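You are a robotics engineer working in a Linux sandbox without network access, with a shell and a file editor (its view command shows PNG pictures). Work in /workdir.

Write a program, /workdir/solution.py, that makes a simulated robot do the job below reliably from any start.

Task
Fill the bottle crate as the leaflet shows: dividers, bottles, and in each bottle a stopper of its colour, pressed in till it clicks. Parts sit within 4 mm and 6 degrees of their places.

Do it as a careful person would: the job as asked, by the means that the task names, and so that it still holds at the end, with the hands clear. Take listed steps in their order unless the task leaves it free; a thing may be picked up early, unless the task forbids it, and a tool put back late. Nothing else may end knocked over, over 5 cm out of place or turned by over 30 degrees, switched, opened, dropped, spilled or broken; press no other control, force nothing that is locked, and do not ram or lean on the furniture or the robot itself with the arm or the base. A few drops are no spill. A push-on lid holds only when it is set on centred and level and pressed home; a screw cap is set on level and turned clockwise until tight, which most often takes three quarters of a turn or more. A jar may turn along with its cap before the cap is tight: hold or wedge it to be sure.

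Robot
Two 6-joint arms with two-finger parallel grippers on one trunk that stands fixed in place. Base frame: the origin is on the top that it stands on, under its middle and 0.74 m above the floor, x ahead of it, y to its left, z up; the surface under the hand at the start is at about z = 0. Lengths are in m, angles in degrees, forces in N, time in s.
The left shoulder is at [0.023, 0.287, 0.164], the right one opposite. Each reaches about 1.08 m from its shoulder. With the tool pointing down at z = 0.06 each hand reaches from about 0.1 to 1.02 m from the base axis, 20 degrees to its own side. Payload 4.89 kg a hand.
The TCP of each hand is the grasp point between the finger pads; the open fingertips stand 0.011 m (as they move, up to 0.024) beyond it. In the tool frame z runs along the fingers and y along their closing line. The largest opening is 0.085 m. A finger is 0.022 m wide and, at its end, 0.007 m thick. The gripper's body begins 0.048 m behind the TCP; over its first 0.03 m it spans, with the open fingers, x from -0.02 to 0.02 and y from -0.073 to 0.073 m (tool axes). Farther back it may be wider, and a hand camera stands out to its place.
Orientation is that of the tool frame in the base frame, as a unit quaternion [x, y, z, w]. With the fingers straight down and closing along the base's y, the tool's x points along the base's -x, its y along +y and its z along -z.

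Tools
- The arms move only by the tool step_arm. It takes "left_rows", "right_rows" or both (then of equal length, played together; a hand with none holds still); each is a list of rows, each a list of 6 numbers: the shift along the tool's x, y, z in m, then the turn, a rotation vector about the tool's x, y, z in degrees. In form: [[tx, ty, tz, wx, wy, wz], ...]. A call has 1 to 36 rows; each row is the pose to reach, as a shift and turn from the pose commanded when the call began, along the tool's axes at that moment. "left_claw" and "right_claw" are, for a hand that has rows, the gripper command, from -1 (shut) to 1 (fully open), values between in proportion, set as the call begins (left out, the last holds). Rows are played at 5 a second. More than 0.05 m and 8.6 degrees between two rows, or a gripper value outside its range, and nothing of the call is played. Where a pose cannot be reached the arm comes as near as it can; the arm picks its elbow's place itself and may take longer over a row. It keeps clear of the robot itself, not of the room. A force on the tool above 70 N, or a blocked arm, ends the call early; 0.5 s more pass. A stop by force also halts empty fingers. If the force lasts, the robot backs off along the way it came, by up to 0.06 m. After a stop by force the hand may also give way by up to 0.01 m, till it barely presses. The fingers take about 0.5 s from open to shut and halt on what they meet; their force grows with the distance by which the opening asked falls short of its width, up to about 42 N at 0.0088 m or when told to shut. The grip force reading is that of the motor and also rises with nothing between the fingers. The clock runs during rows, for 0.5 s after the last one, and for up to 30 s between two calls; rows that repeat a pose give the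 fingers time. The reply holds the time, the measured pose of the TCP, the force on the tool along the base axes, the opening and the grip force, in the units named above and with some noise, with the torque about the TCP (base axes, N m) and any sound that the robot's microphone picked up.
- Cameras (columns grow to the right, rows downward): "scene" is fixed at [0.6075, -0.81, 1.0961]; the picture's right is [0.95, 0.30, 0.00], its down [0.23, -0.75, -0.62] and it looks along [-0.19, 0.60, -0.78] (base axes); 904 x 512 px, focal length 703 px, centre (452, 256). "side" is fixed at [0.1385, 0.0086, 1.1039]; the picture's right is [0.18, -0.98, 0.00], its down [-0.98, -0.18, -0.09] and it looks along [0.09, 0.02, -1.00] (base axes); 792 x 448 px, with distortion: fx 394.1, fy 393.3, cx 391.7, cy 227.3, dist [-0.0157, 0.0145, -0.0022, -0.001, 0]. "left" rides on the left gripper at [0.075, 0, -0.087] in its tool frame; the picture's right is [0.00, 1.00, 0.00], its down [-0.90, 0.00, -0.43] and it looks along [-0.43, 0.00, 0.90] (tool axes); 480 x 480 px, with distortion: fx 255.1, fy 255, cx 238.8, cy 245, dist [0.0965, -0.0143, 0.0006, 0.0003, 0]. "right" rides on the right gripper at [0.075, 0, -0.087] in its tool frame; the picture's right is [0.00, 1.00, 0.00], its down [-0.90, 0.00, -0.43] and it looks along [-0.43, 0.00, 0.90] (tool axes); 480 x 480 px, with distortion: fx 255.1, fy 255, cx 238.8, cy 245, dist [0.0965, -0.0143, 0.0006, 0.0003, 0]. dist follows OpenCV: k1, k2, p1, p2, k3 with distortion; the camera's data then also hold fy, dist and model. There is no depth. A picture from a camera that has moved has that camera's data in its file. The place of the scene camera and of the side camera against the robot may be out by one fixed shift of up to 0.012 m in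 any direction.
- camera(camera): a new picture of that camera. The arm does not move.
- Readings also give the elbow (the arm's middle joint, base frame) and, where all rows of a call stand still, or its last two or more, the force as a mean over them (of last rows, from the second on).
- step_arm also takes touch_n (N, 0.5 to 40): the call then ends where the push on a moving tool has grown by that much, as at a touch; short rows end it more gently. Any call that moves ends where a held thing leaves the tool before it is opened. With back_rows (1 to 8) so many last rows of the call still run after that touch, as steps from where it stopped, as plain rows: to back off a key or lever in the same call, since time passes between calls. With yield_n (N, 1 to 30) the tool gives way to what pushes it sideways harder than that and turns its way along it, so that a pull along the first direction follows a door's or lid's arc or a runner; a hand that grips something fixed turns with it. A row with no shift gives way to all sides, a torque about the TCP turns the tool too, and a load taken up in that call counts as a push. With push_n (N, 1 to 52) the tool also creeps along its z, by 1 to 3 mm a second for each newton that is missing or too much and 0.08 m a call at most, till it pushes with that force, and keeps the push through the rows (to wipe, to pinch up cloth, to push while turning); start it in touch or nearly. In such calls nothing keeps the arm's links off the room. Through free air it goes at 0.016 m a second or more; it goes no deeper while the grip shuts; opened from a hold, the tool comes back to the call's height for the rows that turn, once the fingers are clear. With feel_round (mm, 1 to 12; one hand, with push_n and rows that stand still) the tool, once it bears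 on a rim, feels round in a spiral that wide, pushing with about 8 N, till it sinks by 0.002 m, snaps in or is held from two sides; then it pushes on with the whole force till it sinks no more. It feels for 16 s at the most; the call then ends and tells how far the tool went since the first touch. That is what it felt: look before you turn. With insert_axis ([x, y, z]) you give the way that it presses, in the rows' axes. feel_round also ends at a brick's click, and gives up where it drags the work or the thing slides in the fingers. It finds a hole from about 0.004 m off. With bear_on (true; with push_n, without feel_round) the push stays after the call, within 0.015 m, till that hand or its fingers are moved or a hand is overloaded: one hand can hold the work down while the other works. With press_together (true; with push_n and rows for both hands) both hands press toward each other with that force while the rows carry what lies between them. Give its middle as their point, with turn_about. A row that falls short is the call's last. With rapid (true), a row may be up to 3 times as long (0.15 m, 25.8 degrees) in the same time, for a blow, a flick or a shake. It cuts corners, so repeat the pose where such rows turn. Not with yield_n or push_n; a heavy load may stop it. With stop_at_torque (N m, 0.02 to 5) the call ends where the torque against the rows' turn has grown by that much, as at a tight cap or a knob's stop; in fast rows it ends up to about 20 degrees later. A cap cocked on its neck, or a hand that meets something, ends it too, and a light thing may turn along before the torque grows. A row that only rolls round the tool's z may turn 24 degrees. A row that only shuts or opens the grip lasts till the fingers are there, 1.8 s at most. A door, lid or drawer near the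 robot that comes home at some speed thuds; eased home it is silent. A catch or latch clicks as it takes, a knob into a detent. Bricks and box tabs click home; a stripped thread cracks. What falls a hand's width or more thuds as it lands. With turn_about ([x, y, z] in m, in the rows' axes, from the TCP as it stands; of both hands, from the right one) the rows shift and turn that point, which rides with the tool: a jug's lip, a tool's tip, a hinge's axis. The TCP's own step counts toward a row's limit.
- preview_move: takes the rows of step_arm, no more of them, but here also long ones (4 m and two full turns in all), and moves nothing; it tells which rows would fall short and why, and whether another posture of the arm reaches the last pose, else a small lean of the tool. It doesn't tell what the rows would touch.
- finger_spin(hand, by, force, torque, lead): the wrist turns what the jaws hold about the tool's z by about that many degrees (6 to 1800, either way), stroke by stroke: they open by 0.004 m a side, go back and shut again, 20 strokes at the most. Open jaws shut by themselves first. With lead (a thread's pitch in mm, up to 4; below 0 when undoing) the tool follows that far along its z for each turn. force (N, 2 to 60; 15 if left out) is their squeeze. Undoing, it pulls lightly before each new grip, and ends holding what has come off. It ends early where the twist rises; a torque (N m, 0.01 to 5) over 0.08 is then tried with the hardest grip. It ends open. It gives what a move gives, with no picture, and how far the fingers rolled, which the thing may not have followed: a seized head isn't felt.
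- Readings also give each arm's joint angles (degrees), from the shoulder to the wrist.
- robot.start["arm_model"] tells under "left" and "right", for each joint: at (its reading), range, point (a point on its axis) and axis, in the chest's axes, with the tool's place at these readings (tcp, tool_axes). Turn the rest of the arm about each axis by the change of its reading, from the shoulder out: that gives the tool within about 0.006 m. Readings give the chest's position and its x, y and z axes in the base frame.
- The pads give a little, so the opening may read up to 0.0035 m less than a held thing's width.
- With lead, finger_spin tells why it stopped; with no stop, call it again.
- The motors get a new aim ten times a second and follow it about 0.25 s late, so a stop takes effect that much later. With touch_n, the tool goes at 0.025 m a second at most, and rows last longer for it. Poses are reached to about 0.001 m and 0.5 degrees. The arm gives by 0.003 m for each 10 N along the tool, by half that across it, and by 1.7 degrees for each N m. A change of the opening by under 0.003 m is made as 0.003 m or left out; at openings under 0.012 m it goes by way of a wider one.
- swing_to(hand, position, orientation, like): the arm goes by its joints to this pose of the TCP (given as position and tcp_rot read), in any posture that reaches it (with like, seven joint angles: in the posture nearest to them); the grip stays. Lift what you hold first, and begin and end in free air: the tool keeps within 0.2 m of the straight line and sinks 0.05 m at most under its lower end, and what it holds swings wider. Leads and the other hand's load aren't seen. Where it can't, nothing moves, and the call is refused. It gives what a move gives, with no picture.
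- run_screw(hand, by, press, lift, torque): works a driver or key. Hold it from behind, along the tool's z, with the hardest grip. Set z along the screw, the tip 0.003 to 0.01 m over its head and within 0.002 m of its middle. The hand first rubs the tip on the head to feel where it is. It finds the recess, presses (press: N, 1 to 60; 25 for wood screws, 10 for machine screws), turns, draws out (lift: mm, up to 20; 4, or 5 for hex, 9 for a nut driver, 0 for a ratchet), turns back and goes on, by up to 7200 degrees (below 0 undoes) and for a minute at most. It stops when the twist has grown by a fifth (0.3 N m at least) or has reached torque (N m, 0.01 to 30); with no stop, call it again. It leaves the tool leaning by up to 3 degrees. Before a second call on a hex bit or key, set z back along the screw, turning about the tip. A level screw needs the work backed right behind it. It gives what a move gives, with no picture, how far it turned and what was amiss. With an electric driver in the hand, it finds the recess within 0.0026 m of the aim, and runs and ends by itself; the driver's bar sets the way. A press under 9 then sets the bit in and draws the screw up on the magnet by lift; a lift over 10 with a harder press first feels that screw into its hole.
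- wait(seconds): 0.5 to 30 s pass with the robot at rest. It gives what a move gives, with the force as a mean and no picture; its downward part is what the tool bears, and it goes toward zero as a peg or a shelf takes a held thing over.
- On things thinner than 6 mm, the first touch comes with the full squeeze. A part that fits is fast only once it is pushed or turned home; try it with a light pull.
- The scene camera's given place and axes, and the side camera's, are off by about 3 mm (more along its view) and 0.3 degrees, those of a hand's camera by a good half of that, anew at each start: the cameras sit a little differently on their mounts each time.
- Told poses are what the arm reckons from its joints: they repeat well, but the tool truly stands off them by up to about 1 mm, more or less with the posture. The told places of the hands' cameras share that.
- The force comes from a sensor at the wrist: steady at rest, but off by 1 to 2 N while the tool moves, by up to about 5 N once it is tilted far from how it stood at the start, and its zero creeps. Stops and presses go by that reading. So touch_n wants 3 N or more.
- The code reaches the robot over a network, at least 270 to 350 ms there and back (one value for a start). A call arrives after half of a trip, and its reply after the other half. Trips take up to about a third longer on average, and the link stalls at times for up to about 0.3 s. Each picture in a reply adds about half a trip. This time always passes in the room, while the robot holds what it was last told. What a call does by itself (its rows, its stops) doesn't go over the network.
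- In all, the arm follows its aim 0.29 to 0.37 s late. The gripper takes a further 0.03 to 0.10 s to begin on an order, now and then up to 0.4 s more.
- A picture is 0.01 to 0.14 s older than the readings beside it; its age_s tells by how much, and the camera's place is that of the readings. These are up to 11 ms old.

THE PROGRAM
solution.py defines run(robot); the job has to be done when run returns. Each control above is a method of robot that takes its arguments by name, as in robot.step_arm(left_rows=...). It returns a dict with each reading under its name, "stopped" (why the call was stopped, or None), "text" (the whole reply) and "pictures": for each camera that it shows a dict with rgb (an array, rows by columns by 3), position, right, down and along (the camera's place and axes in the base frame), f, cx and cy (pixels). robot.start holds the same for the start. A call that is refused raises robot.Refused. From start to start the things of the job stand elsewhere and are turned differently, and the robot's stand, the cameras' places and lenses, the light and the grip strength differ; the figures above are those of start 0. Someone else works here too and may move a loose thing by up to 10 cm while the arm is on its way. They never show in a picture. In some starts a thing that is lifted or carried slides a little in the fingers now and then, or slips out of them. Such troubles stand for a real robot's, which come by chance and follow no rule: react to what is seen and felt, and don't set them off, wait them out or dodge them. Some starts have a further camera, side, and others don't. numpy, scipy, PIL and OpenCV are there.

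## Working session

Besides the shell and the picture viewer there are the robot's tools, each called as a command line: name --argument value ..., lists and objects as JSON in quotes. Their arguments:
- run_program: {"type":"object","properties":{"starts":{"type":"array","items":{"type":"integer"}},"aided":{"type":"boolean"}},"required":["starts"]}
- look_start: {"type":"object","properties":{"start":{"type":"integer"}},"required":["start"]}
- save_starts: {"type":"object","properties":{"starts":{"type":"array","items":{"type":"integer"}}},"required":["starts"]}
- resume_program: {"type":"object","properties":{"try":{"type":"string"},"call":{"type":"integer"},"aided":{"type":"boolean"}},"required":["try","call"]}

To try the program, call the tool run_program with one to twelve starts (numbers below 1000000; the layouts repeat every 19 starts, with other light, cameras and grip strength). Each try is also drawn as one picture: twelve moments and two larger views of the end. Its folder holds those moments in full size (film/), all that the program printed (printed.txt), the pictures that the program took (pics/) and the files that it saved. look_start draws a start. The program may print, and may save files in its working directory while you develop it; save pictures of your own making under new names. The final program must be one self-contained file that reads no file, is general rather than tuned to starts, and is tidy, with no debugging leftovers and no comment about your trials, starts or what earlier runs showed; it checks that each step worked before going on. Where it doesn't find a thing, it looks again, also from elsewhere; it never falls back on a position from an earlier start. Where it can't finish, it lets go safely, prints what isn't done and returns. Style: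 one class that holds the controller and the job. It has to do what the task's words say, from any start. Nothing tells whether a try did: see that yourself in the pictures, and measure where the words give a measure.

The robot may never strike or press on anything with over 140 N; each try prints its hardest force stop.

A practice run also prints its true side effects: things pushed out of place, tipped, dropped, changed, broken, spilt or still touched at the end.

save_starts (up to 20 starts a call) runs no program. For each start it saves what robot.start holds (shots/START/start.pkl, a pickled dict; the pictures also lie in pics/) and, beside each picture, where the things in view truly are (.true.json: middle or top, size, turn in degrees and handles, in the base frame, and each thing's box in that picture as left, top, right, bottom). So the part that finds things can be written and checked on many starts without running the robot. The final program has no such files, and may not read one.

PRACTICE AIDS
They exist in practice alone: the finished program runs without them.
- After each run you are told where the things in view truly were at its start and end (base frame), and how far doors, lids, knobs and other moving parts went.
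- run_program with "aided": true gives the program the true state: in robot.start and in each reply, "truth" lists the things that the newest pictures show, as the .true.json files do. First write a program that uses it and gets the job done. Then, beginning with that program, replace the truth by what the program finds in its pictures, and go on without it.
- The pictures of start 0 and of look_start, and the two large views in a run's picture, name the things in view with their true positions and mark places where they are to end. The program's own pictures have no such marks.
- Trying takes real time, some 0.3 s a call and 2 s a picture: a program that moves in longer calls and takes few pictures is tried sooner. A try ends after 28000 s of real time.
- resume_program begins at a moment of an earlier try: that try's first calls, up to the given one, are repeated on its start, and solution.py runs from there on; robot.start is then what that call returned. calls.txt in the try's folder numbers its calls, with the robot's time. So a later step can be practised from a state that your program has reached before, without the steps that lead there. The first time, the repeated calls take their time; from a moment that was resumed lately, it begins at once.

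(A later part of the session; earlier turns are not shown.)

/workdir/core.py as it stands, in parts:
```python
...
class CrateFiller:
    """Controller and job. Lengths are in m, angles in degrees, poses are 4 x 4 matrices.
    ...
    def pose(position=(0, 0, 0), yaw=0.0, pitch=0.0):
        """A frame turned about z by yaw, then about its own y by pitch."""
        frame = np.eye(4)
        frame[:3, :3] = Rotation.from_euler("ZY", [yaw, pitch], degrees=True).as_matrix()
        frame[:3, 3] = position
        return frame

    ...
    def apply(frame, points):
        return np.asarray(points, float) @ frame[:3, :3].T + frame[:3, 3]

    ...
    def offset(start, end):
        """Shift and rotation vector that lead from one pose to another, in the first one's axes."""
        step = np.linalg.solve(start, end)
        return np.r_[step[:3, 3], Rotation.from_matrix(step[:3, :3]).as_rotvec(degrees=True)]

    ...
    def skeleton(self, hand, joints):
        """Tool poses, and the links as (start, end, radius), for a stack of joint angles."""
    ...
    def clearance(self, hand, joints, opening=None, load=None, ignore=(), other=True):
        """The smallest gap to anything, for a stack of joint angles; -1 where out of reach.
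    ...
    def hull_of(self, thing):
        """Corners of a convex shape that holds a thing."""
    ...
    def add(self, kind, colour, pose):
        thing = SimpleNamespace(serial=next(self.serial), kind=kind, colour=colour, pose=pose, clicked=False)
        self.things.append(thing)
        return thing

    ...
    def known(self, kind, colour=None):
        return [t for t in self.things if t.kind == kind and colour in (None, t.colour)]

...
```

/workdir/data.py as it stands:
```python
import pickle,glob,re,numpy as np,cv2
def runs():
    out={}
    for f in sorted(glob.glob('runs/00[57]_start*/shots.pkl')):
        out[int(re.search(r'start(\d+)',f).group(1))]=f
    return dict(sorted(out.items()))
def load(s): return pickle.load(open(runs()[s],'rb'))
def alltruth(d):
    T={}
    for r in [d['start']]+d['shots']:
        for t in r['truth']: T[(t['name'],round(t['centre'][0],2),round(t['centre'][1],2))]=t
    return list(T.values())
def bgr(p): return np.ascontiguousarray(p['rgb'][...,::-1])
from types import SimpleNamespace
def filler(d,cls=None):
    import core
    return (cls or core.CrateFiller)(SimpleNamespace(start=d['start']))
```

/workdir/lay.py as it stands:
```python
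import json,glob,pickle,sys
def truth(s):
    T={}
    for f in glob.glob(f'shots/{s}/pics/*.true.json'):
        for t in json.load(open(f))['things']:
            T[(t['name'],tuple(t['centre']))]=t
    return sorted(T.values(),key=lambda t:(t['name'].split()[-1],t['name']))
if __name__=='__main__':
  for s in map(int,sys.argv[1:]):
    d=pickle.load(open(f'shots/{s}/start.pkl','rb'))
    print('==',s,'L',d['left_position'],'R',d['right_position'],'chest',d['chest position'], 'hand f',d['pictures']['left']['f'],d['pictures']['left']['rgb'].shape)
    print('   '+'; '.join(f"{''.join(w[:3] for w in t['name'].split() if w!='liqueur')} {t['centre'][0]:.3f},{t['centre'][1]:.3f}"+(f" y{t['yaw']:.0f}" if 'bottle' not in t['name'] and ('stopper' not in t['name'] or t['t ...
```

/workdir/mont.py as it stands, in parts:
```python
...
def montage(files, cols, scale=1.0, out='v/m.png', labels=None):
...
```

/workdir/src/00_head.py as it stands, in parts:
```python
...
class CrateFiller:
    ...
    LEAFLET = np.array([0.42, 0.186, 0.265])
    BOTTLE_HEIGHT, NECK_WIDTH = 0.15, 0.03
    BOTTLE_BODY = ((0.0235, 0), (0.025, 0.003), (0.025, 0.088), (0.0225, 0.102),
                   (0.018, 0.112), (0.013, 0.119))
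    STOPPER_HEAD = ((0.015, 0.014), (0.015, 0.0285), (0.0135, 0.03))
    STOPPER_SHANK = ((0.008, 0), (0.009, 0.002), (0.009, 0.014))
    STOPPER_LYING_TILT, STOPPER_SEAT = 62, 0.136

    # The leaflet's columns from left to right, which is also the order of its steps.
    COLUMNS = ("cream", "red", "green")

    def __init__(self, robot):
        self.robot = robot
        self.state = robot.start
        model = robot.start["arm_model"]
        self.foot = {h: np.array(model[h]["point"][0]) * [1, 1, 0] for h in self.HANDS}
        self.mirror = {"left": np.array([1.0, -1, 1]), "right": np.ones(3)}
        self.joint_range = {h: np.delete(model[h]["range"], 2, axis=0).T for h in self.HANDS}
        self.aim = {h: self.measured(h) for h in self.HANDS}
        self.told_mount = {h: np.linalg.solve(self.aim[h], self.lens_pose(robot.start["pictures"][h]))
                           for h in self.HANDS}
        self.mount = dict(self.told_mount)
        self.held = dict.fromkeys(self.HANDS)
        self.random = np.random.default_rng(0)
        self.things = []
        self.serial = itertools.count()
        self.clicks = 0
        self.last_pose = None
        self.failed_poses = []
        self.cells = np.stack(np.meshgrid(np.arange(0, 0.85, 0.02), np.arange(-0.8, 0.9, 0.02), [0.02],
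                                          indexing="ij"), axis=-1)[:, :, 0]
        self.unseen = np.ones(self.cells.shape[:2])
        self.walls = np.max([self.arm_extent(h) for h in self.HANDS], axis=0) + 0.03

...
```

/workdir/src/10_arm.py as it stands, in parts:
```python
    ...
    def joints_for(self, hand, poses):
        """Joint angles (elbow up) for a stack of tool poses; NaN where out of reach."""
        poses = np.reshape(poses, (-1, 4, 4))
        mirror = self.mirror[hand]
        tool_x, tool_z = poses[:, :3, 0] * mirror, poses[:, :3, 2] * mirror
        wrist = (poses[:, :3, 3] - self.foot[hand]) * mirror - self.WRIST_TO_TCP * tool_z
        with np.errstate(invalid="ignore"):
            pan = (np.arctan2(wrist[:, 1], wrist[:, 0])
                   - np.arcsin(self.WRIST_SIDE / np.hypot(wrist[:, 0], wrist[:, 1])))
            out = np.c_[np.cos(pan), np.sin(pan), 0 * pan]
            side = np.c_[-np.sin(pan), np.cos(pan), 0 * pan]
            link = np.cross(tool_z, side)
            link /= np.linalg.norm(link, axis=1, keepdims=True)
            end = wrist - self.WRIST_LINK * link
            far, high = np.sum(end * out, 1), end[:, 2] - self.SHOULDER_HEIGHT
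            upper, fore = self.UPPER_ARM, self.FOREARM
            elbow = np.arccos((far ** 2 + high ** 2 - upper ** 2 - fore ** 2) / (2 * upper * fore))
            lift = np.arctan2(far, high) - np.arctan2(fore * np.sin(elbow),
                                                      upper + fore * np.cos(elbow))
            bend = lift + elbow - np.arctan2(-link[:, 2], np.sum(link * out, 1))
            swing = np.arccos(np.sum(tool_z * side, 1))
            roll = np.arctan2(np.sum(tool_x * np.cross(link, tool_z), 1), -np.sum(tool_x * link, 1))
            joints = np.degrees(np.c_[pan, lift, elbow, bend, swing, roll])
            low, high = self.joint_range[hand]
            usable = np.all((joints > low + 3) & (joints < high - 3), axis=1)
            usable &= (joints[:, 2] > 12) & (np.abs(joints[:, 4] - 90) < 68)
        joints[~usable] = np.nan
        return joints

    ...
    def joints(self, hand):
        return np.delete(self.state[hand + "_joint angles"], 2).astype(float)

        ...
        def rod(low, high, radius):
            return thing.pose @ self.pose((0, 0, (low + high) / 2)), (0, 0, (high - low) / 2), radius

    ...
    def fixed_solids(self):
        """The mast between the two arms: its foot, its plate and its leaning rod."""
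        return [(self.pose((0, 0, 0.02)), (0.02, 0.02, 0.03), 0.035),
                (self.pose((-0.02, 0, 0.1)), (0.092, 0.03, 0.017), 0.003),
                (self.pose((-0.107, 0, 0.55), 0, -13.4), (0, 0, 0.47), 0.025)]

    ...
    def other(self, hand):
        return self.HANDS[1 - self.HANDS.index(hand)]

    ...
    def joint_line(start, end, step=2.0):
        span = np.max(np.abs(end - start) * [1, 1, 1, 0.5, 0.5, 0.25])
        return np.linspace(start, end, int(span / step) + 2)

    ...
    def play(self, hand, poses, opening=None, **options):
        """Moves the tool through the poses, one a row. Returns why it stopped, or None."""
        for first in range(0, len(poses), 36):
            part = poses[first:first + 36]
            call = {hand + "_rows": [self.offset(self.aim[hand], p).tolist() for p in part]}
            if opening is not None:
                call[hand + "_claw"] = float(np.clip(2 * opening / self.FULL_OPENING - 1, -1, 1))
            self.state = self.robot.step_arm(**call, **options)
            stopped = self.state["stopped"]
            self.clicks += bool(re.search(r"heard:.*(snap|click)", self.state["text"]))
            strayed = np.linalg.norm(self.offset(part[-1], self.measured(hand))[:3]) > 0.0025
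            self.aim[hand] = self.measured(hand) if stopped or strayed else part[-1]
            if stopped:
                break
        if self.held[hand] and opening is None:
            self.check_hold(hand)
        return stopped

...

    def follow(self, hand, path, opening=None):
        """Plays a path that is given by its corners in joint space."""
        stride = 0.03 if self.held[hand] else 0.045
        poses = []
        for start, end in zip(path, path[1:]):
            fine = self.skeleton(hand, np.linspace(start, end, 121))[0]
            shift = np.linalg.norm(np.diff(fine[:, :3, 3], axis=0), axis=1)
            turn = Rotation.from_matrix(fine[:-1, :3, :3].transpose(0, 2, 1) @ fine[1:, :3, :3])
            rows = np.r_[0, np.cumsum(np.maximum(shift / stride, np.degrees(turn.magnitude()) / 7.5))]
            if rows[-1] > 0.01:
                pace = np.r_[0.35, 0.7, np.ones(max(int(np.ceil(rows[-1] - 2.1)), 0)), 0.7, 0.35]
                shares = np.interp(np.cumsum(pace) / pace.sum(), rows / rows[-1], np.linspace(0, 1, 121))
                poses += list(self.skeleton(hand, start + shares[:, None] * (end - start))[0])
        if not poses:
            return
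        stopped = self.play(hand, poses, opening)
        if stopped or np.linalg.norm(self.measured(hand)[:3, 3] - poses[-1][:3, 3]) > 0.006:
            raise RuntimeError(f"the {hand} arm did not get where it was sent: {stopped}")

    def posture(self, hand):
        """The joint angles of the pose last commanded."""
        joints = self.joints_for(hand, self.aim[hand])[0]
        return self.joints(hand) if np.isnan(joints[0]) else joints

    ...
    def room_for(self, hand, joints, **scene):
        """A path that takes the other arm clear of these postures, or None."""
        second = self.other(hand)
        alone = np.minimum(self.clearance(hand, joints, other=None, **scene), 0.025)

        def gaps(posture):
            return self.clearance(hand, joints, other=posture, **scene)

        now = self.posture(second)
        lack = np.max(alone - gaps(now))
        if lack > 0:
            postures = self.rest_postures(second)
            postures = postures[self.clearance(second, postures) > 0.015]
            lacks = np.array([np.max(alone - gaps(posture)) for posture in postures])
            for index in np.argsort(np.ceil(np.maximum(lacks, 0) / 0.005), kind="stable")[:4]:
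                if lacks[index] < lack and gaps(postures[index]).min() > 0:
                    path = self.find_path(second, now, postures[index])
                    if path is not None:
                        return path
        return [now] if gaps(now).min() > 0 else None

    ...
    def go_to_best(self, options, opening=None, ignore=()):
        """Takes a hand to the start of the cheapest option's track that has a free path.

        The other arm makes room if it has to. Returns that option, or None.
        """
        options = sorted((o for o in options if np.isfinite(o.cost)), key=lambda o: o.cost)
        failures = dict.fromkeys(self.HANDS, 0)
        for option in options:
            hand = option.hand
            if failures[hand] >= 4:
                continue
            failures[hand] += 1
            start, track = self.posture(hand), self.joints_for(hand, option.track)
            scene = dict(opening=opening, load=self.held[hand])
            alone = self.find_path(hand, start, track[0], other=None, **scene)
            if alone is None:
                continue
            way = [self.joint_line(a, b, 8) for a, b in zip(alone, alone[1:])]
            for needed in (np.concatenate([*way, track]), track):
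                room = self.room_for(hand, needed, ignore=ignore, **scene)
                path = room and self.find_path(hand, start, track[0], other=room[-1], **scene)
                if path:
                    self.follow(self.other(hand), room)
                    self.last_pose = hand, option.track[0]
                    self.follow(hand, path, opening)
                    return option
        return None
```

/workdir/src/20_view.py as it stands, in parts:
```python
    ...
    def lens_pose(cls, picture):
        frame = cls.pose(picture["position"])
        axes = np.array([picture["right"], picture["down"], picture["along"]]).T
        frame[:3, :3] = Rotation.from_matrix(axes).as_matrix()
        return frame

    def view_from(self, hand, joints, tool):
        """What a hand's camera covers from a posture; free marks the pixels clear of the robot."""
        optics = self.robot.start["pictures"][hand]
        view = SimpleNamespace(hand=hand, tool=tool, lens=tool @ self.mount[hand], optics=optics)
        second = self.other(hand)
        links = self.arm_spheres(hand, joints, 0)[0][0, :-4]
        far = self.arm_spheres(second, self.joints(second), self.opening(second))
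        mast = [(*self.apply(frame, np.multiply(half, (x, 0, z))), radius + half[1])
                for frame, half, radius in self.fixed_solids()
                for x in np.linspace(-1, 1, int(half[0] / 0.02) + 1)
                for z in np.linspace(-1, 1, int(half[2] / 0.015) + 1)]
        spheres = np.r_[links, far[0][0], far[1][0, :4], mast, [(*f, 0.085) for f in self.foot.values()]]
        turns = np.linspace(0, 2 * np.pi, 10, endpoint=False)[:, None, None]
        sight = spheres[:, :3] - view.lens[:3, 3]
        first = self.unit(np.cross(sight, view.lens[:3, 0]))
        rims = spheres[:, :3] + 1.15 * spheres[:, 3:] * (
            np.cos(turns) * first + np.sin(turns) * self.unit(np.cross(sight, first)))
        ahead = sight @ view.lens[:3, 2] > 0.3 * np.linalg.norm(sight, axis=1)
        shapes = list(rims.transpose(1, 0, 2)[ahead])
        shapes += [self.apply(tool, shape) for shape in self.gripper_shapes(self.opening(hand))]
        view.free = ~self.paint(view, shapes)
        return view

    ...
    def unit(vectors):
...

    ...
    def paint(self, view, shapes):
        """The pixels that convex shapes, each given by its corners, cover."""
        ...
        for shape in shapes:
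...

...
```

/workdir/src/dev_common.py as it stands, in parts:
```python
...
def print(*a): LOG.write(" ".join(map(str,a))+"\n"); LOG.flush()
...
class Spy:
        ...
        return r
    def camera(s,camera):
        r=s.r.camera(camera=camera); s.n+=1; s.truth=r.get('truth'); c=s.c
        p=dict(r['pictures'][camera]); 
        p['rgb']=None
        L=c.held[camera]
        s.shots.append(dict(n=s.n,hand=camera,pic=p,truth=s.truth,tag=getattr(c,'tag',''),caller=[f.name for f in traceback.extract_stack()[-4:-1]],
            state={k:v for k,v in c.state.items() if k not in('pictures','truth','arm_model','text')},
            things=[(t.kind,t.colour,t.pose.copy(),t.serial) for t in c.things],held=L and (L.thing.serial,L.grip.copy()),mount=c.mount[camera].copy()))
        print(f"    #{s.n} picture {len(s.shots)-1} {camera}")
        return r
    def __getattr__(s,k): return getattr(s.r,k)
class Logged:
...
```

run_program --starts '[0]' --aided true

```text
start 0: the program ran to its end; ended at 181 s after 423 calls; force stops 0; side effects: none; picture: runs/009_start0/film.png
truly, at the start (base frame, m): slotted divider middle [0.569, -0.204, 0.044], turned -28.0 degrees; slotted divider middle [0.543, -0.254, 0.044], turned -28.0 degrees; cream liqueur bottle middle [0.354, 0.149, 0.075], turned -31.0 degrees; cream liqueur bottle middle [0.482, 0.242, 0.075], turned -45.0 degrees; red liqueur bottle middle [0.185, 0.103, 0.075], turned 0.0 degrees; red liqueur bottle middle [0.518, -0.087, 0.075], turned 8.0 degrees; green liqueur bottle middle [0.096, 0.117, 0.075], turned 156.0 degrees; green liqueur bottle middle [0.196, 0.394, 0.075], turned 75.0 degrees; cream stopper middle [0.161, -0.057, 0.015], turned 79.0 degrees; cream stopper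 middle [0.157, -0.165, 0.015], turned -65.0 degrees; red stopper middle [0.362, -0.148, 0.015], turned -15.0 degrees; red stopper middle [0.28, -0.414, 0.013], turned 177.0 degrees; green stopper middle [0.434, -0.353, 0.015], turned -148.0 degrees; green stopper middle [0.136, -0.108, 0.015], turned -95.0 degrees; divider rack middle [0.556, -0.229, 0.013], turned -28.0 degrees; leaflet middle [0.674, 0.11, 0.133], turned -90.0 degrees
truly, at the end (base frame, m): slotted divider middle [0.569, -0.204, 0.044], turned -28.0 degrees; slotted divider middle [0.543, -0.254, 0.044], turned -28.0 degrees; cream liqueur bottle middle [0.354, 0.149, 0.075], turned -31.0 degrees; cream liqueur bottle middle [0.482, 0.242, 0.075], turned -45.0 degrees; red liqueur bottle middle [0.185, 0.103, 0.075], turned 0.0 degrees; red liqueur bottle middle [0.518, -0.087, 0.075], turned 8.0 degrees; green liqueur bottle middle [0.096, 0.117, 0.075], turned 156.0 degrees; green liqueur bottle middle [0.196, 0.394, 0.075], turned 75.0 degrees; cream stopper middle [0.161, -0.057, 0.015], turned 79.0 degrees; cream stopper middle [0.157, -0.165, 0.015], turned -65.0 degrees; red stopper middle [0.362, -0.148, 0.015], turned -15.0 degrees; red stopper middle [0.28, -0.414, 0.013], turned 177.0 degrees; green stopper middle [0.434, -0.353, 0.015], turned -148.0 degrees; green stopper middle [0.136, -0.108, 0.015], turned -95.0 degrees; bottle crate middle [0.36, -0.01, 0.035], turned -90.0 degrees; divider rack middle [0.556, -0.229, 0.013], turned -28.0 degrees
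```

```bash
cd /workdir && cat > anaprobe.py <<'EOF'
import pickle,glob,re,numpy as np,collections
from types import SimpleNamespace
from core import CrateFiller
d=pickle.load(open(sorted(glob.glob('runs/*/probe.pkl'))[-1],'rb'))
c=CrateFiller(SimpleNamespace(start=d['start'])); c.walls=np.array([9,9]); print(d['keys'])
G=collections.defaultdict(list)
for k,o in enumerate(d['out']):
    c.state=o['state']; h=o['hand']
    m=re.search(r'\(row (\d+): ([^;]*);',o['text']); cl=c.clearance(h,o['Q'])
    if not m: G['ok:'+o['text'][:34].replace('left','').replace('right','')].append((round(cl.min(),3),)); continue
    i=int(m.group(1))-1; q=o['Q'][i]; P,l=c.skeleton(h,q)
    G[m.group(2)].append((round(float(cl[:i+1].min()),3),k,h[0],i,np.round(q).astype(int).tolist(),np.round(P[0,:3,3],2).tolist(),'wrist',np.round(l[7][0][0],2).tolist()))
for k,v in G.items():
    v.sort(reverse=True); print('==',k,len(v),np.percentile([x[0] for x in v],[0,10,50,90,100]))
    if not k.startswith('ok'):
        for x in v[:13]:
            if x[0]>0: print('  ',*x)
EOF
python3 anaprobe.py
```

```text
['stopped', 'text', 'left hand would fall short', 'truth', 'pictures']
== the arm would meet the robot's body 53 [-0.045  -0.0366 -0.017   0.0038  0.044 ]
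   0.044 168 l 35 [51, -49, 152, 124, 111, -137] [0.17, 0.21, 0.18] wrist [0.04, 0.22, 0.41]
   0.036 51 r 27 [84, -20, 134, 154, 133, -115] [0.14, -0.02, 0.34] wrist [-0.06, -0.13, 0.48]
   0.01 217 r 27 [73, -21, 130, 91, 74, -109] [-0.06, -0.13, 0.18] wrist [0.03, -0.08, 0.42]
   0.01 15 r 31 [-91, -51, 131, 43, 118, -28] [0.08, -0.43, 0.27] wrist [0.2, -0.57, 0.46]
   0.005 101 r 32 [-24, -35, 138, 77, 82, -151] [0.24, -0.32, 0.16] wrist [0.33, -0.4, 0.39]
   0.004 50 l 27 [80, -4, 102, 98, 90, -102] [0.01, -0.06, 0.29] wrist [0.01, -0.06, 0.55]
   0.003 22 l 20 [-90, -45, 134, 72, 94, 96] [0.17, 0.54, 0.21] wrist [0.19, 0.61, 0.46]
   0.001 36 l 29 [-82, -40, 140, 76, 84, 10] [0.23, 0.5, 0.16] wrist [0.22, 0.61, 0.4]
== ok:every row is in reach 125 [-0.131  -0.0418  0.026   0.055   0.055 ]
== the arm would meet the other arm 218 [-0.139  -0.0743 -0.029  -0.0187  0.022 ]
   0.022 235 r 30 [80, 20, 43, 40, 103, 131] [0.07, 0.08, 0.48] wrist [0.03, 0.19, 0.72]
   0.005 149 r 34 [62, 34, 114, 196, 80, -8] [0.22, 0.27, 0.1] wrist [0.17, 0.08, 0.27]
   0.003 91 r 25 [81, 11, 83, 75, 122, 89] [0.13, 0.08, 0.33] wrist [0.01, 0.17, 0.54]
   0.002 61 r 29 [68, 20, 95, 114, 90, -115] [0.16, 0.19, 0.16] wrist [0.16, 0.19, 0.42]
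== joint 6 at its end (1 is at the shoulder) 23 [-0.041  -0.0322  0.05    0.055   0.055 ]
   0.055 185 r 24 [67, -1, 107, 106, 90, -119] [0.12, 0.07, 0.24] wrist [0.12, 0.07, 0.5]
   0.055 163 r 24 [63, 7, 124, 165, 97, -120] [0.22, 0.14, 0.19] wrist [0.13, 0.02, 0.4]
   0.055 124 l 30 [-40, -23, 118, 69, 96, 144] [0.29, 0.47, 0.26] wrist [0.4, 0.52, 0.5]
   0.055 113 r 29 [58, -1, 77, 37, 72, -134] [0.05, -0.05, 0.44] wrist [0.2, 0.04, 0.64]
   0.055 105 r 30 [47, -25, 130, 105, 90, -137] [0.16, -0.11, 0.21] wrist [0.16, -0.11, 0.47]
   0.055 96 l 30 [41, 2, 65, 26, 79, -146] [0.16, 0.09, 0.5] wrist [0.33, 0.02, 0.69]
   0.055 89 r 25 [65, -17, 109, 112, 96, -120] [0.15, 0.03, 0.37] wrist [0.09, -0.04, 0.61]
   0.055 66 l 28 [57, -27, 102, 76, 90, -125] [0.11, 0.11, 0.4] wrist [0.11, 0.11, 0.66]
   0.055 42 l 29 [65, -20, 82, 62, 90, -116] [0.06, 0.09, 0.5] wrist [0.06, 0.09, 0.77]
   0.055 8 l 29 [48, -14, 89, 76, 90, -137] [0.21, 0.05, 0.43] wrist [0.21, 0.05, 0.69]
   0.053 171 r 28 [67, -17, 100, 103, 104, -120] [0.16, 0.01, 0.43] wrist [0.07, -0.04, 0.67]
   0.05 242 l 32 [66, -4, 116, 130, 111, -122] [0.22, -0.05, 0.26] wrist [0.1, -0.02, 0.49]
   0.045 222 l 34 [23, -42, 122, 52, 82, -161] [0.07, 0.24, 0.29] wrist [0.19, 0.22, 0.52]
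== the arm can't take that pose from this posture 1 [0.015 0.015 0.015 0.015 0.015]
   0.015 26 l 31 [106, -39, 116, 73, 134, -75] [0.04, 0.21, 0.4] wrist [-0.14, 0.25, 0.59]
```

```bash
cd /workdir && python3 - <<'EOF'
s=open('src/10_arm.py').read()
s=s.replace('''(0, 0, 0.47), 0.025)]''','''(0, 0, 0.47), 0.028),
                (self.pose((-0.13, 0, 0.9)), (0, 0, 0.2), 0.12)]''')
s=s.replace('its foot, its plate and its leaning rod.','its foot, its plate, its leaning rod and its head.')
s=s.replace("usable &= (joints[:, 2] > 12) & (np.abs","usable &= (np.abs(joints[:, 2] - 80) < 68) & (np.abs")
old=s[s.index("        for first in range(0, len(poses), 36):"):s.index("            if opening is not None:\n                call[")]
s=s.replace(old,'''        stopped = None
        while len(poses) and not stopped:
            rows = np.array([self.offset(self.aim[hand], pose) for pose in poses[:36]])
            count = np.argmax(np.r_[np.linalg.norm(rows[:, 3:], axis=1) > 170, True])
            part, poses = poses[:count], poses[count:]
            call = {hand + "_rows": rows[:count].tolist()}
''')
s=s.replace('''            if stopped:
                break
        if self.held[hand] and opening is None:''','''        if self.held[hand] and opening is None:''')
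old=s[s.index("    def follow(self, hand, path"):s.index("    def posture(self")]
new='''    def accepts(self, hand, path):
        """Whether the robot's own check lets the arm go along a path."""
        line = np.concatenate([self.joint_line(a, b) for a, b in zip(path, path[1:])])
        picks = np.unique(np.linspace(0, len(line) - 1, 36).astype(int))
        rows = np.array([self.offset(self.aim[hand], p) for p in self.skeleton(hand, line[picks])[0]])
        for before, turn in zip(rows[:, 3:], rows[1:, 3:]):
            if np.linalg.norm(turn - before) > 180:
                turn -= 360 * self.unit(turn)
        try:
            return "fall short" not in self.robot.preview_move(**{hand + "_rows": rows.tolist()})["text"]
        except self.robot.Refused:
            return False

'''+old
s=s.replace(old,new)
s=s.replace('''                    if path is not None:
                        return path
        return [now]''','''                    if path and self.accepts(second, path):
                        return path
        return [now]''')
s=s.replace('''                    self.follow(self.other(hand), room)
                    self.last_pose''','''                    self.follow(self.other(hand), room)
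                    if not self.accepts(hand, [*path, track[-1]]):
                        break
                    self.last_pose''')
s=s.replace("failures[hand] >= 4","failures[hand] >= 8")
s=s.replace('''        if not poses:
            return
''','''        if not poses:
            poses = [self.aim[hand]] * (opening is not None)
        if not poses:
            return
''')
open('src/10_arm.py','w').write(s)
s=open('src/20_view.py').read()
s=s.replace("for frame, half, radius in self.fixed_solids()\n","for frame, half, radius in self.fixed_solids()[:3]\n")
open('src/20_view.py','w').write(s)
s=open('fake.py').read()
s=s.replace("    def camera(s,camera):","    def preview_move(s,**k): return dict(text='ok')\n    def camera(s,camera):")
open('fake.py','w').write(s)
s=open('src/dev_common.py').read()
s=s.replace("    def __getattr__","""    def preview_move(s,**k):
        r=s.r.preview_move(**k); s.n+=1
        if 'short' in r['text']: print('    PREVIEW',r['text'][:20],r['text'][r['text'].find('('):][:150])
        return r
    def __getattr__""")
open('src/dev_common.py','w').write(s)
EOF
cat > t_col.py <<'EOF'
from data import *; import core
import matplotlib; matplotlib.use('Agg'); import matplotlib.pyplot as plt
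rows=[]; refs=[]
rng=np.random.default_rng(0)
for s in runs():
    d=load(s); c=filler(d); T=alltruth(d)
    for t in T:
        w=t['name'].split(); P=c.pose(t['centre'],t['yaw'])@c.pose((0,0,-t['size'][2]/2)); x=c.add(w[-1],w[0],P); x.tilt=t['tilt']
    cy=c.known('crate')[0].pose[1,3]
    for sh in d['shots']:
        c.state=sh['state']; h=sh['hand']; p=sh['pic']; v=c.view_from(h,c.joints(h),c.lens_pose(p)@np.linalg.inv(c.mount[h]))
        rgb=cv2.GaussianBlur(np.float32(p['rgb']),(0,0),0.8)
        M=[c.paint(v,[c.hull_of(x)]) for x in c.things]; cover=np.sum([cv2.dilate(np.uint8(m),np.ones((7,7))) for m in M],0)
        tab=c.paint(v,[[(x,y,0),(x+.1,y,0),(x,y+.1,0),(x+.1,y+.1,0)] for x in np.arange(0,.69,.1) for y in np.arange(cy-.55,cy+.5,.1) if (np.array([x,y,0])-v.lens[:3,3])@v.lens[:3,2]>.05])&(cover==0)&v.free
        if tab.sum()<3000: continue
        tm=np.median(rgb[tab],0); gm=np.median(rgb[450:476,200:280].reshape(-1,3),0); refs.append((s,h=='left',*tm,*gm))
        def put(name,m):
            px=rgb[m]
            if len(px)>30: rows.append((name,s,h,px[rng.choice(len(px),12 if name!='table' else 40)],tm,gm))
        put('table',tab)
        for x,m in zip(c.things,M):
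            if x.tilt: continue
            if x.kind=='bottle': m=c.paint(v,[c.hull_of(x)[:64]])&~c.paint(v,[c.hull_of(x)[80:]])
            if x.kind=='stopper': m=c.paint(v,[c.hull_of(x)[48:]])
            cv=cover
            if x.kind=='divider':
                cv=cover-cv2.dilate(np.uint8(M[c.things.index(c.known('rack')[0])]),np.ones((7,7))); m=c.paint(v,[c.apply(x.pose,[(a,b,z) for a in(-.06,.06) for b in(-.003,.003) for z in(.036,.064)])])
            put(x.kind+(' '+x.colour if x.kind in('bottle','stopper') else ''),(cv2.erode(np.uint8(m),np.ones((5,5)))>0)&(cv==1)&v.free)
pickle.dump((rows,refs),open('v/col.pkl','wb'))
EOF
./mk truth; python3 -c "import matplotlib" ; sed -i '2d' t_col.py; python3 t_col.py; python3 - <<'EOF'
import pickle,numpy as np
rows,refs=pickle.load(open('/workdir/v/col.pkl','rb')); R=np.array(refs,float)
for s in np.unique(R[:,0]):
  o=[]
  for h in (1,0):
    r=R[(R[:,0]==s)&(R[:,1]==h)]
    if not len(r): continue
    L=np.log(r[:,2:]); f=lambda v:'%.2f±%.2f'%(np.median(v),v.std())
    o.append(f"T {np.percentile(r[:,3],[5,95]).round()} a {f(L[:,0]-L[:,1])} b {f(L[:,1]-L[:,2])} G {np.median(r[:,6]):.0f} a {f(L[:,3]-L[:,4])} b {f(L[:,4]-L[:,5])}")
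  print(int(s),' | '.join(o))
EOF
```

```text
0 T [55. 69.] a 0.36±0.01 b 0.23±0.01 G 51 a 0.06±0.02 b 0.04±0.02 | T [68. 97.] a 0.33±0.02 b 0.17±0.02 G 46 a 0.05±0.04 b 0.01±0.03
1 T [52. 70.] a 0.30±0.01 b 0.11±0.01 G 42 a -0.00±0.01 b -0.08±0.01 | T [54. 87.] a 0.33±0.01 b 0.12±0.01 G 44 a 0.04±0.03 b -0.07±0.03
2 T [51. 66.] a 0.32±0.00 b 0.16±0.00 G 47 a 0.02±0.01 b -0.02±0.01 | T [51. 77.] a 0.36±0.02 b 0.18±0.02 G 41 a 0.07±0.03 b 0.01±0.03
3 T [44. 72.] a 0.30±0.01 b 0.18±0.01 G 47 a -0.01±0.02 b -0.01±0.02 | T [53. 82.] a 0.35±0.01 b 0.19±0.01 G 37 a 0.11±0.04 b 0.06±0.03
4 T [34. 64.] a 0.33±0.01 b 0.20±0.01 G 37 a 0.02±0.02 b 0.00±0.02 | T [52. 74.] a 0.39±0.02 b 0.22±0.02 G 37 a 0.13±0.05 b 0.07±0.05
5 T [44. 57.] a 0.28±0.01 b 0.11±0.01 G 42 a -0.02±0.01 b -0.08±0.01 | T [61. 86.] a 0.34±0.01 b 0.13±0.02 G 49 a 0.06±0.03 b -0.04±0.03
7 T [48. 73.] a 0.27±0.01 b 0.14±0.01 G 46 a -0.03±0.02 b -0.05±0.01 | T [51. 77.] a 0.30±0.01 b 0.14±0.01 G 38 a 0.03±0.04 b -0.01±0.04
8 T [65. 97.] a 0.38±0.01 b 0.20±0.01 G 61 a 0.09±0.02 b 0.00±0.02 | T [65. 99.] a 0.39±0.01 b 0.21±0.01 G 55 a 0.09±0.03 b 0.03±0.03
9 T [42. 69.] a 0.22±0.01 b 0.10±0.01 G 39 a -0.09±0.01 b -0.10±0.01 | T [48. 73.] a 0.30±0.01 b 0.16±0.02 G 38 a 0.02±0.02 b -0.03±0.02
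13 T [57. 73.] a 0.30±0.01 b 0.17±0.01 G 48 a 0.01±0.02 b -0.03±0.01 | T [48. 69.] a 0.39±0.01 b 0.21±0.02 G 33 a 0.11±0.05 b 0.02±0.04
14 T [42. 68.] a 0.36±0.01 b 0.20±0.01 G 51 a 0.06±0.02 b 0.00±0.02 | T [53. 78.] a 0.33±0.01 b 0.16±0.02 G 39 a 0.05±0.04 b -0.03±0.04
17 T [50. 65.] a 0.34±0.01 b 0.18±0.01 G 40 a 0.04±0.02 b -0.01±0.01 | T [55. 71.] a 0.39±0.02 b 0.19±0.02 G 34 a 0.15±0.04 b 0.03±0.04
18 T [45. 75.] a 0.34±0.01 b 0.22±0.01 G 48 a 0.04±0.02 b 0.02±0.02 | T [69. 77.] a 0.32±0.01 b 0.16±0.02 G 40 a 0.05±0.05 b -0.01±0.05Traceback (most recent call last):
  File "<string>", line 1, in <module>
    import matplotlib
ModuleNotFoundError: No module named 'matplotlib'
```

```bash
cd /workdir && cat > t_plot.py <<'EOF'
import pickle,numpy as np,cv2
rows,refs=pickle.load(open('/workdir/v/col.pkl','rb'))
col={'table':(120,120,120),'bottle green':(0,200,100),'stopper green':(100,120,0),'bottle red':(0,0,160),'stopper red':(180,0,255),'bottle cream':(0,200,255),'stopper cream':(255,255,255),'crate':(255,100,0),'block':(255,200,0),'rack':(255,0,100),'divider':(0,90,255)}
W=640; ims=[np.zeros((W,W,3),np.uint8) for _ in range(3)]
lim=[((-1.2,2.0),(-.6,2.0)),((-.5,1),(-1.5,1.7)),((-.4,1.1),(-1.5,1.7))]
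D={}
for name,s,h,px,tm,gm in rows:
    if name not in col: continue
    L=np.log(px+4)-np.log(tm+4); D.setdefault(name,[]).append(np.c_[L[:,0]-L[:,1],L[:,1]-L[:,2],np.log((px+4).sum(1)/(tm+4).sum())])
rng=np.random.default_rng(0)
for name in col:
    X=np.concatenate(D[name]); X=X[rng.permutation(len(X))[:2500 if name!='table' else 9000]]
    print(name,len(X),*[np.round(np.percentile(X[:,i],[3,15,50,85,97]),2) for i in range(3)])
    for im,(i,j),((x0,x1),(y0,y1)) in zip(ims,((0,1),(0,2),(1,2)),lim):
        u=((X[:,i]-x0)/(x1-x0)*W).astype(int); v=(W-(X[:,j]-y0)/(y1-y0)*W).astype(int); k=(u>=0)&(u<W)&(v>=0)&(v<W); im[v[k],u[k]]=col[name]
for im,n,((x0,x1),(y0,y1)) in zip(ims,('a-b','a-l','b-l'),lim):
    for t in np.arange(-2,2.1,.25):
        cv2.putText(im,f'{t:g}',(int((t-x0)/(x1-x0)*W)-8,W-4),0,.35,(200,200,200)); cv2.putText(im,f'{t:g}',(2,int(W-(t-y0)/(y1-y0)*W)+4),0,.35,(200,200,200))
    cv2.putText(im,n,(300,15),0,.5,(255,255,255))
for k,(n,c) in enumerate(col.items()): cv2.putText(ims[0],n,(500,20+15*k),0,.45,c)
cv2.imwrite('v/m.png',np.hstack(ims))
EOF
python3 t_plot.py
```

```text
table 9000 [-0.11 -0.05 -0.    0.03  0.05] [-0.11 -0.06 -0.01  0.03  0.06] [-0.5  -0.24 -0.    0.2   0.44]
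bottle green 2500 [-0.71 -0.68 -0.63 -0.45 -0.25] [-0.12  0.41  1.    1.12  1.21] [-0.55 -0.19  0.11  0.45  0.78]
stopper green 2448 [-1.07 -0.98 -0.86 -0.63 -0.43] [-0.04  0.2   0.35  0.45  0.67] [-0.73 -0.23  0.23  0.53  1.03]
bottle red 2500 [-0.25  0.34  1.13  1.52  1.68] [-0.55 -0.44 -0.23 -0.08  0.02] [-0.94 -0.62 -0.22  0.18  0.86]
stopper red 2424 [0.09 0.4  0.73 0.89 1.29] [-0.32 -0.29 -0.25 -0.2  -0.  ] [-0.65 -0.12  0.33  0.65  0.96]
bottle cream 2500 [-0.28 -0.22 -0.14 -0.11 -0.07] [-0.1  -0.02  0.08  0.12  0.15] [0.05 0.45 0.71 0.98 1.12]
stopper cream 2500 [-0.34 -0.3  -0.27 -0.23 -0.13] [-0.16 -0.11 -0.08 -0.04  0.03] [0.1  0.63 1.05 1.22 1.36]
crate 2500 [-0.12 -0.09 -0.05 -0.    0.04] [0.11 0.19 0.26 0.32 0.39] [-0.61 -0.18  0.34  0.69  0.9 ]
block 2220 [-0.24 -0.15 -0.11 -0.01  0.06] [0.06 0.11 0.19 0.28 0.4 ] [-0.62 -0.15  0.79  1.02  1.13]
rack 2040 [-0.12 -0.08 -0.02  0.04  0.08] [0.15 0.21 0.25 0.31 0.37] [-0.56 -0.41 -0.11  0.42  0.68]
divider 2500 [0.12 0.16 0.22 0.29 0.38] [0.06 0.12 0.17 0.25 0.31] [-0.42 -0.23  0.23  0.42  0.56]
```

View /workdir/v/m.png

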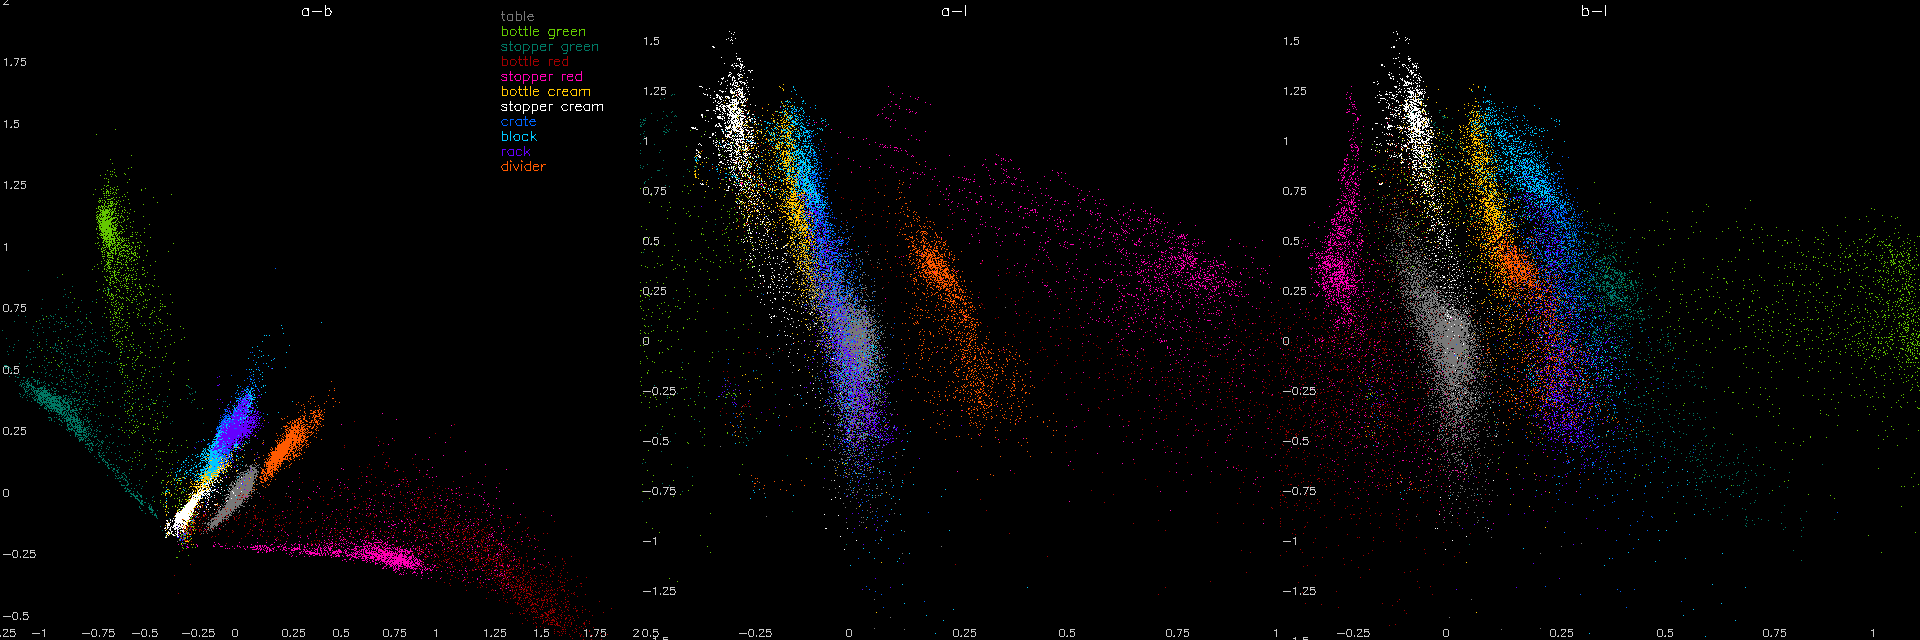

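```bash
cd /workdir && cat > src/25_colour.py <<'EOF'

    # ------------------------------------------------------------------ colours

    def classify(self, view):
        """Gives a view its maps, from 0 to 1, of the materials; the table's top is the reference."""
        def above(values, low, high):
            return np.clip((values - low) / (high - low), 0, 1)

        smooth = cv2.GaussianBlur(np.float32(view.rgb), (0, 0), 0.9) + 5
        red, green, blue = np.log(smooth).transpose(2, 0, 1)
        hue, depth, light = 2 * green - red - blue, (red - blue) / 2, np.log(smooth.sum(axis=2))
        tones = self.table_tones[view.hand]
        tone = np.median(tones, axis=0) if tones else self.TABLE_TONE
        for width in (0.07, 0.05, 0.05) if tones else (0.13, 0.1, 0.07, 0.05):
            table = view.free & (np.abs(hue - tone[0]) < width) & (np.abs(depth - tone[1]) < 1.5 * width)
            if table.mean() < 0.03:
                light -= np.median(light) - 0.5
                break
            tone = np.median(hue[table]), np.median(depth[table])
        else:
            tones.append(tone)
            light -= np.median(light[table])
        tone = np.median(tones, axis=0) if tones else tone
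        hue, depth = hue - tone[0], depth - tone[1]
        warm = above(hue, 0.09, 0.15) * above(hue, 0.55, 0.42)
        pale = depth + 0.13 * light
        view.maps = {
            "table": (above(hue, -0.16, -0.1) * above(hue, 0.13, 0.07) * above(depth, -0.22, -0.16)
                      * above(depth, 0.12, 0.07) * above(light, 0.95, 0.7)),
            "divider": above(hue, -0.24, -0.14) * above(hue, 0.14, 0.07) * above(depth, 0.07, 0.12),
            "wood": warm * above(depth, -0.13, -0.08),
            "paper": above(hue, -0.02, 0.04) * above(hue, 0.3, 0.22) * above(depth, -0.13, -0.19),
            "red": above(hue, -0.16, -0.3),
            "green": above(hue, 0.4, 0.55) * above(depth, 0.45, 0.3),
            "cream bottle": warm * above(depth, -0.16, -0.11) * above(pale, 0.16, 0.1) * above(light, -0.2, 0.1),
            "cream stopper": above(hue, 0.09, 0.14) * above(hue, 0.4, 0.3) * above(depth, -0.05, -0.1) * above(light, 0.1, 0.4)}
EOF
python3 - <<'EOF'
s=open('/workdir/src/00_head.py').read()
s=s.replace("    # The leaflet's columns","    # The table's brown as log(g^2 / (r b)) and log(r / b) / 2, before a camera's own cast is known.\n    TABLE_TONE = (-0.14, 0.23)\n\n    # The leaflet's columns")
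s=s.replace("        self.things = []\n","        self.things = []\n        self.table_tones = {h: [] for h in self.HANDS}\n")
open('/workdir/src/00_head.py','w').write(s)
EOF
./mk truth; cat >> data.py <<'EOF'
def mkview(c,sh):
    c.state=sh['state']; h=sh['hand']; p=sh['pic']
    v=c.view_from(h,c.joints(h),c.lens_pose(p)@np.linalg.inv(c.told_mount[h])); v.rgb=p['rgb']; return v
PAL={'table':(50,50,70),'divider':(0,110,255),'wood':(255,120,0),'paper':(150,150,150),'red':(0,0,255),'green':(0,220,0),'cream bottle':(0,230,255),'cream stopper':(255,255,255)}
def classimg(v):
    im=np.zeros(v.rgb.shape,np.float32)
    for k,col in PAL.items():
        m=v.maps[k][...,None]; im=im*(1-m)+m*np.array(col)
    im[~v.free]*=0.3
    return np.uint8(im)
EOF
cat > t_cls.py <<'EOF'
from data import *; from mont import montage
import sys
ims=[]
for a in sys.argv[1:]:
    s,k=map(int,a.split(':')); d=load(s); c=filler(d)
    for sh in d['shots'][:k+1]: v=mkview(c,sh); c.classify(v)
    ims+=[np.uint8(255*(bgr(sh['pic'])/255)**0.8),classimg(v)]
montage(ims,4,0.9,'v/m.png')
EOF
python3 t_cls.py 4:3 4:6 8:4 8:7 9:4 0:20
```

```text
(no output)
```

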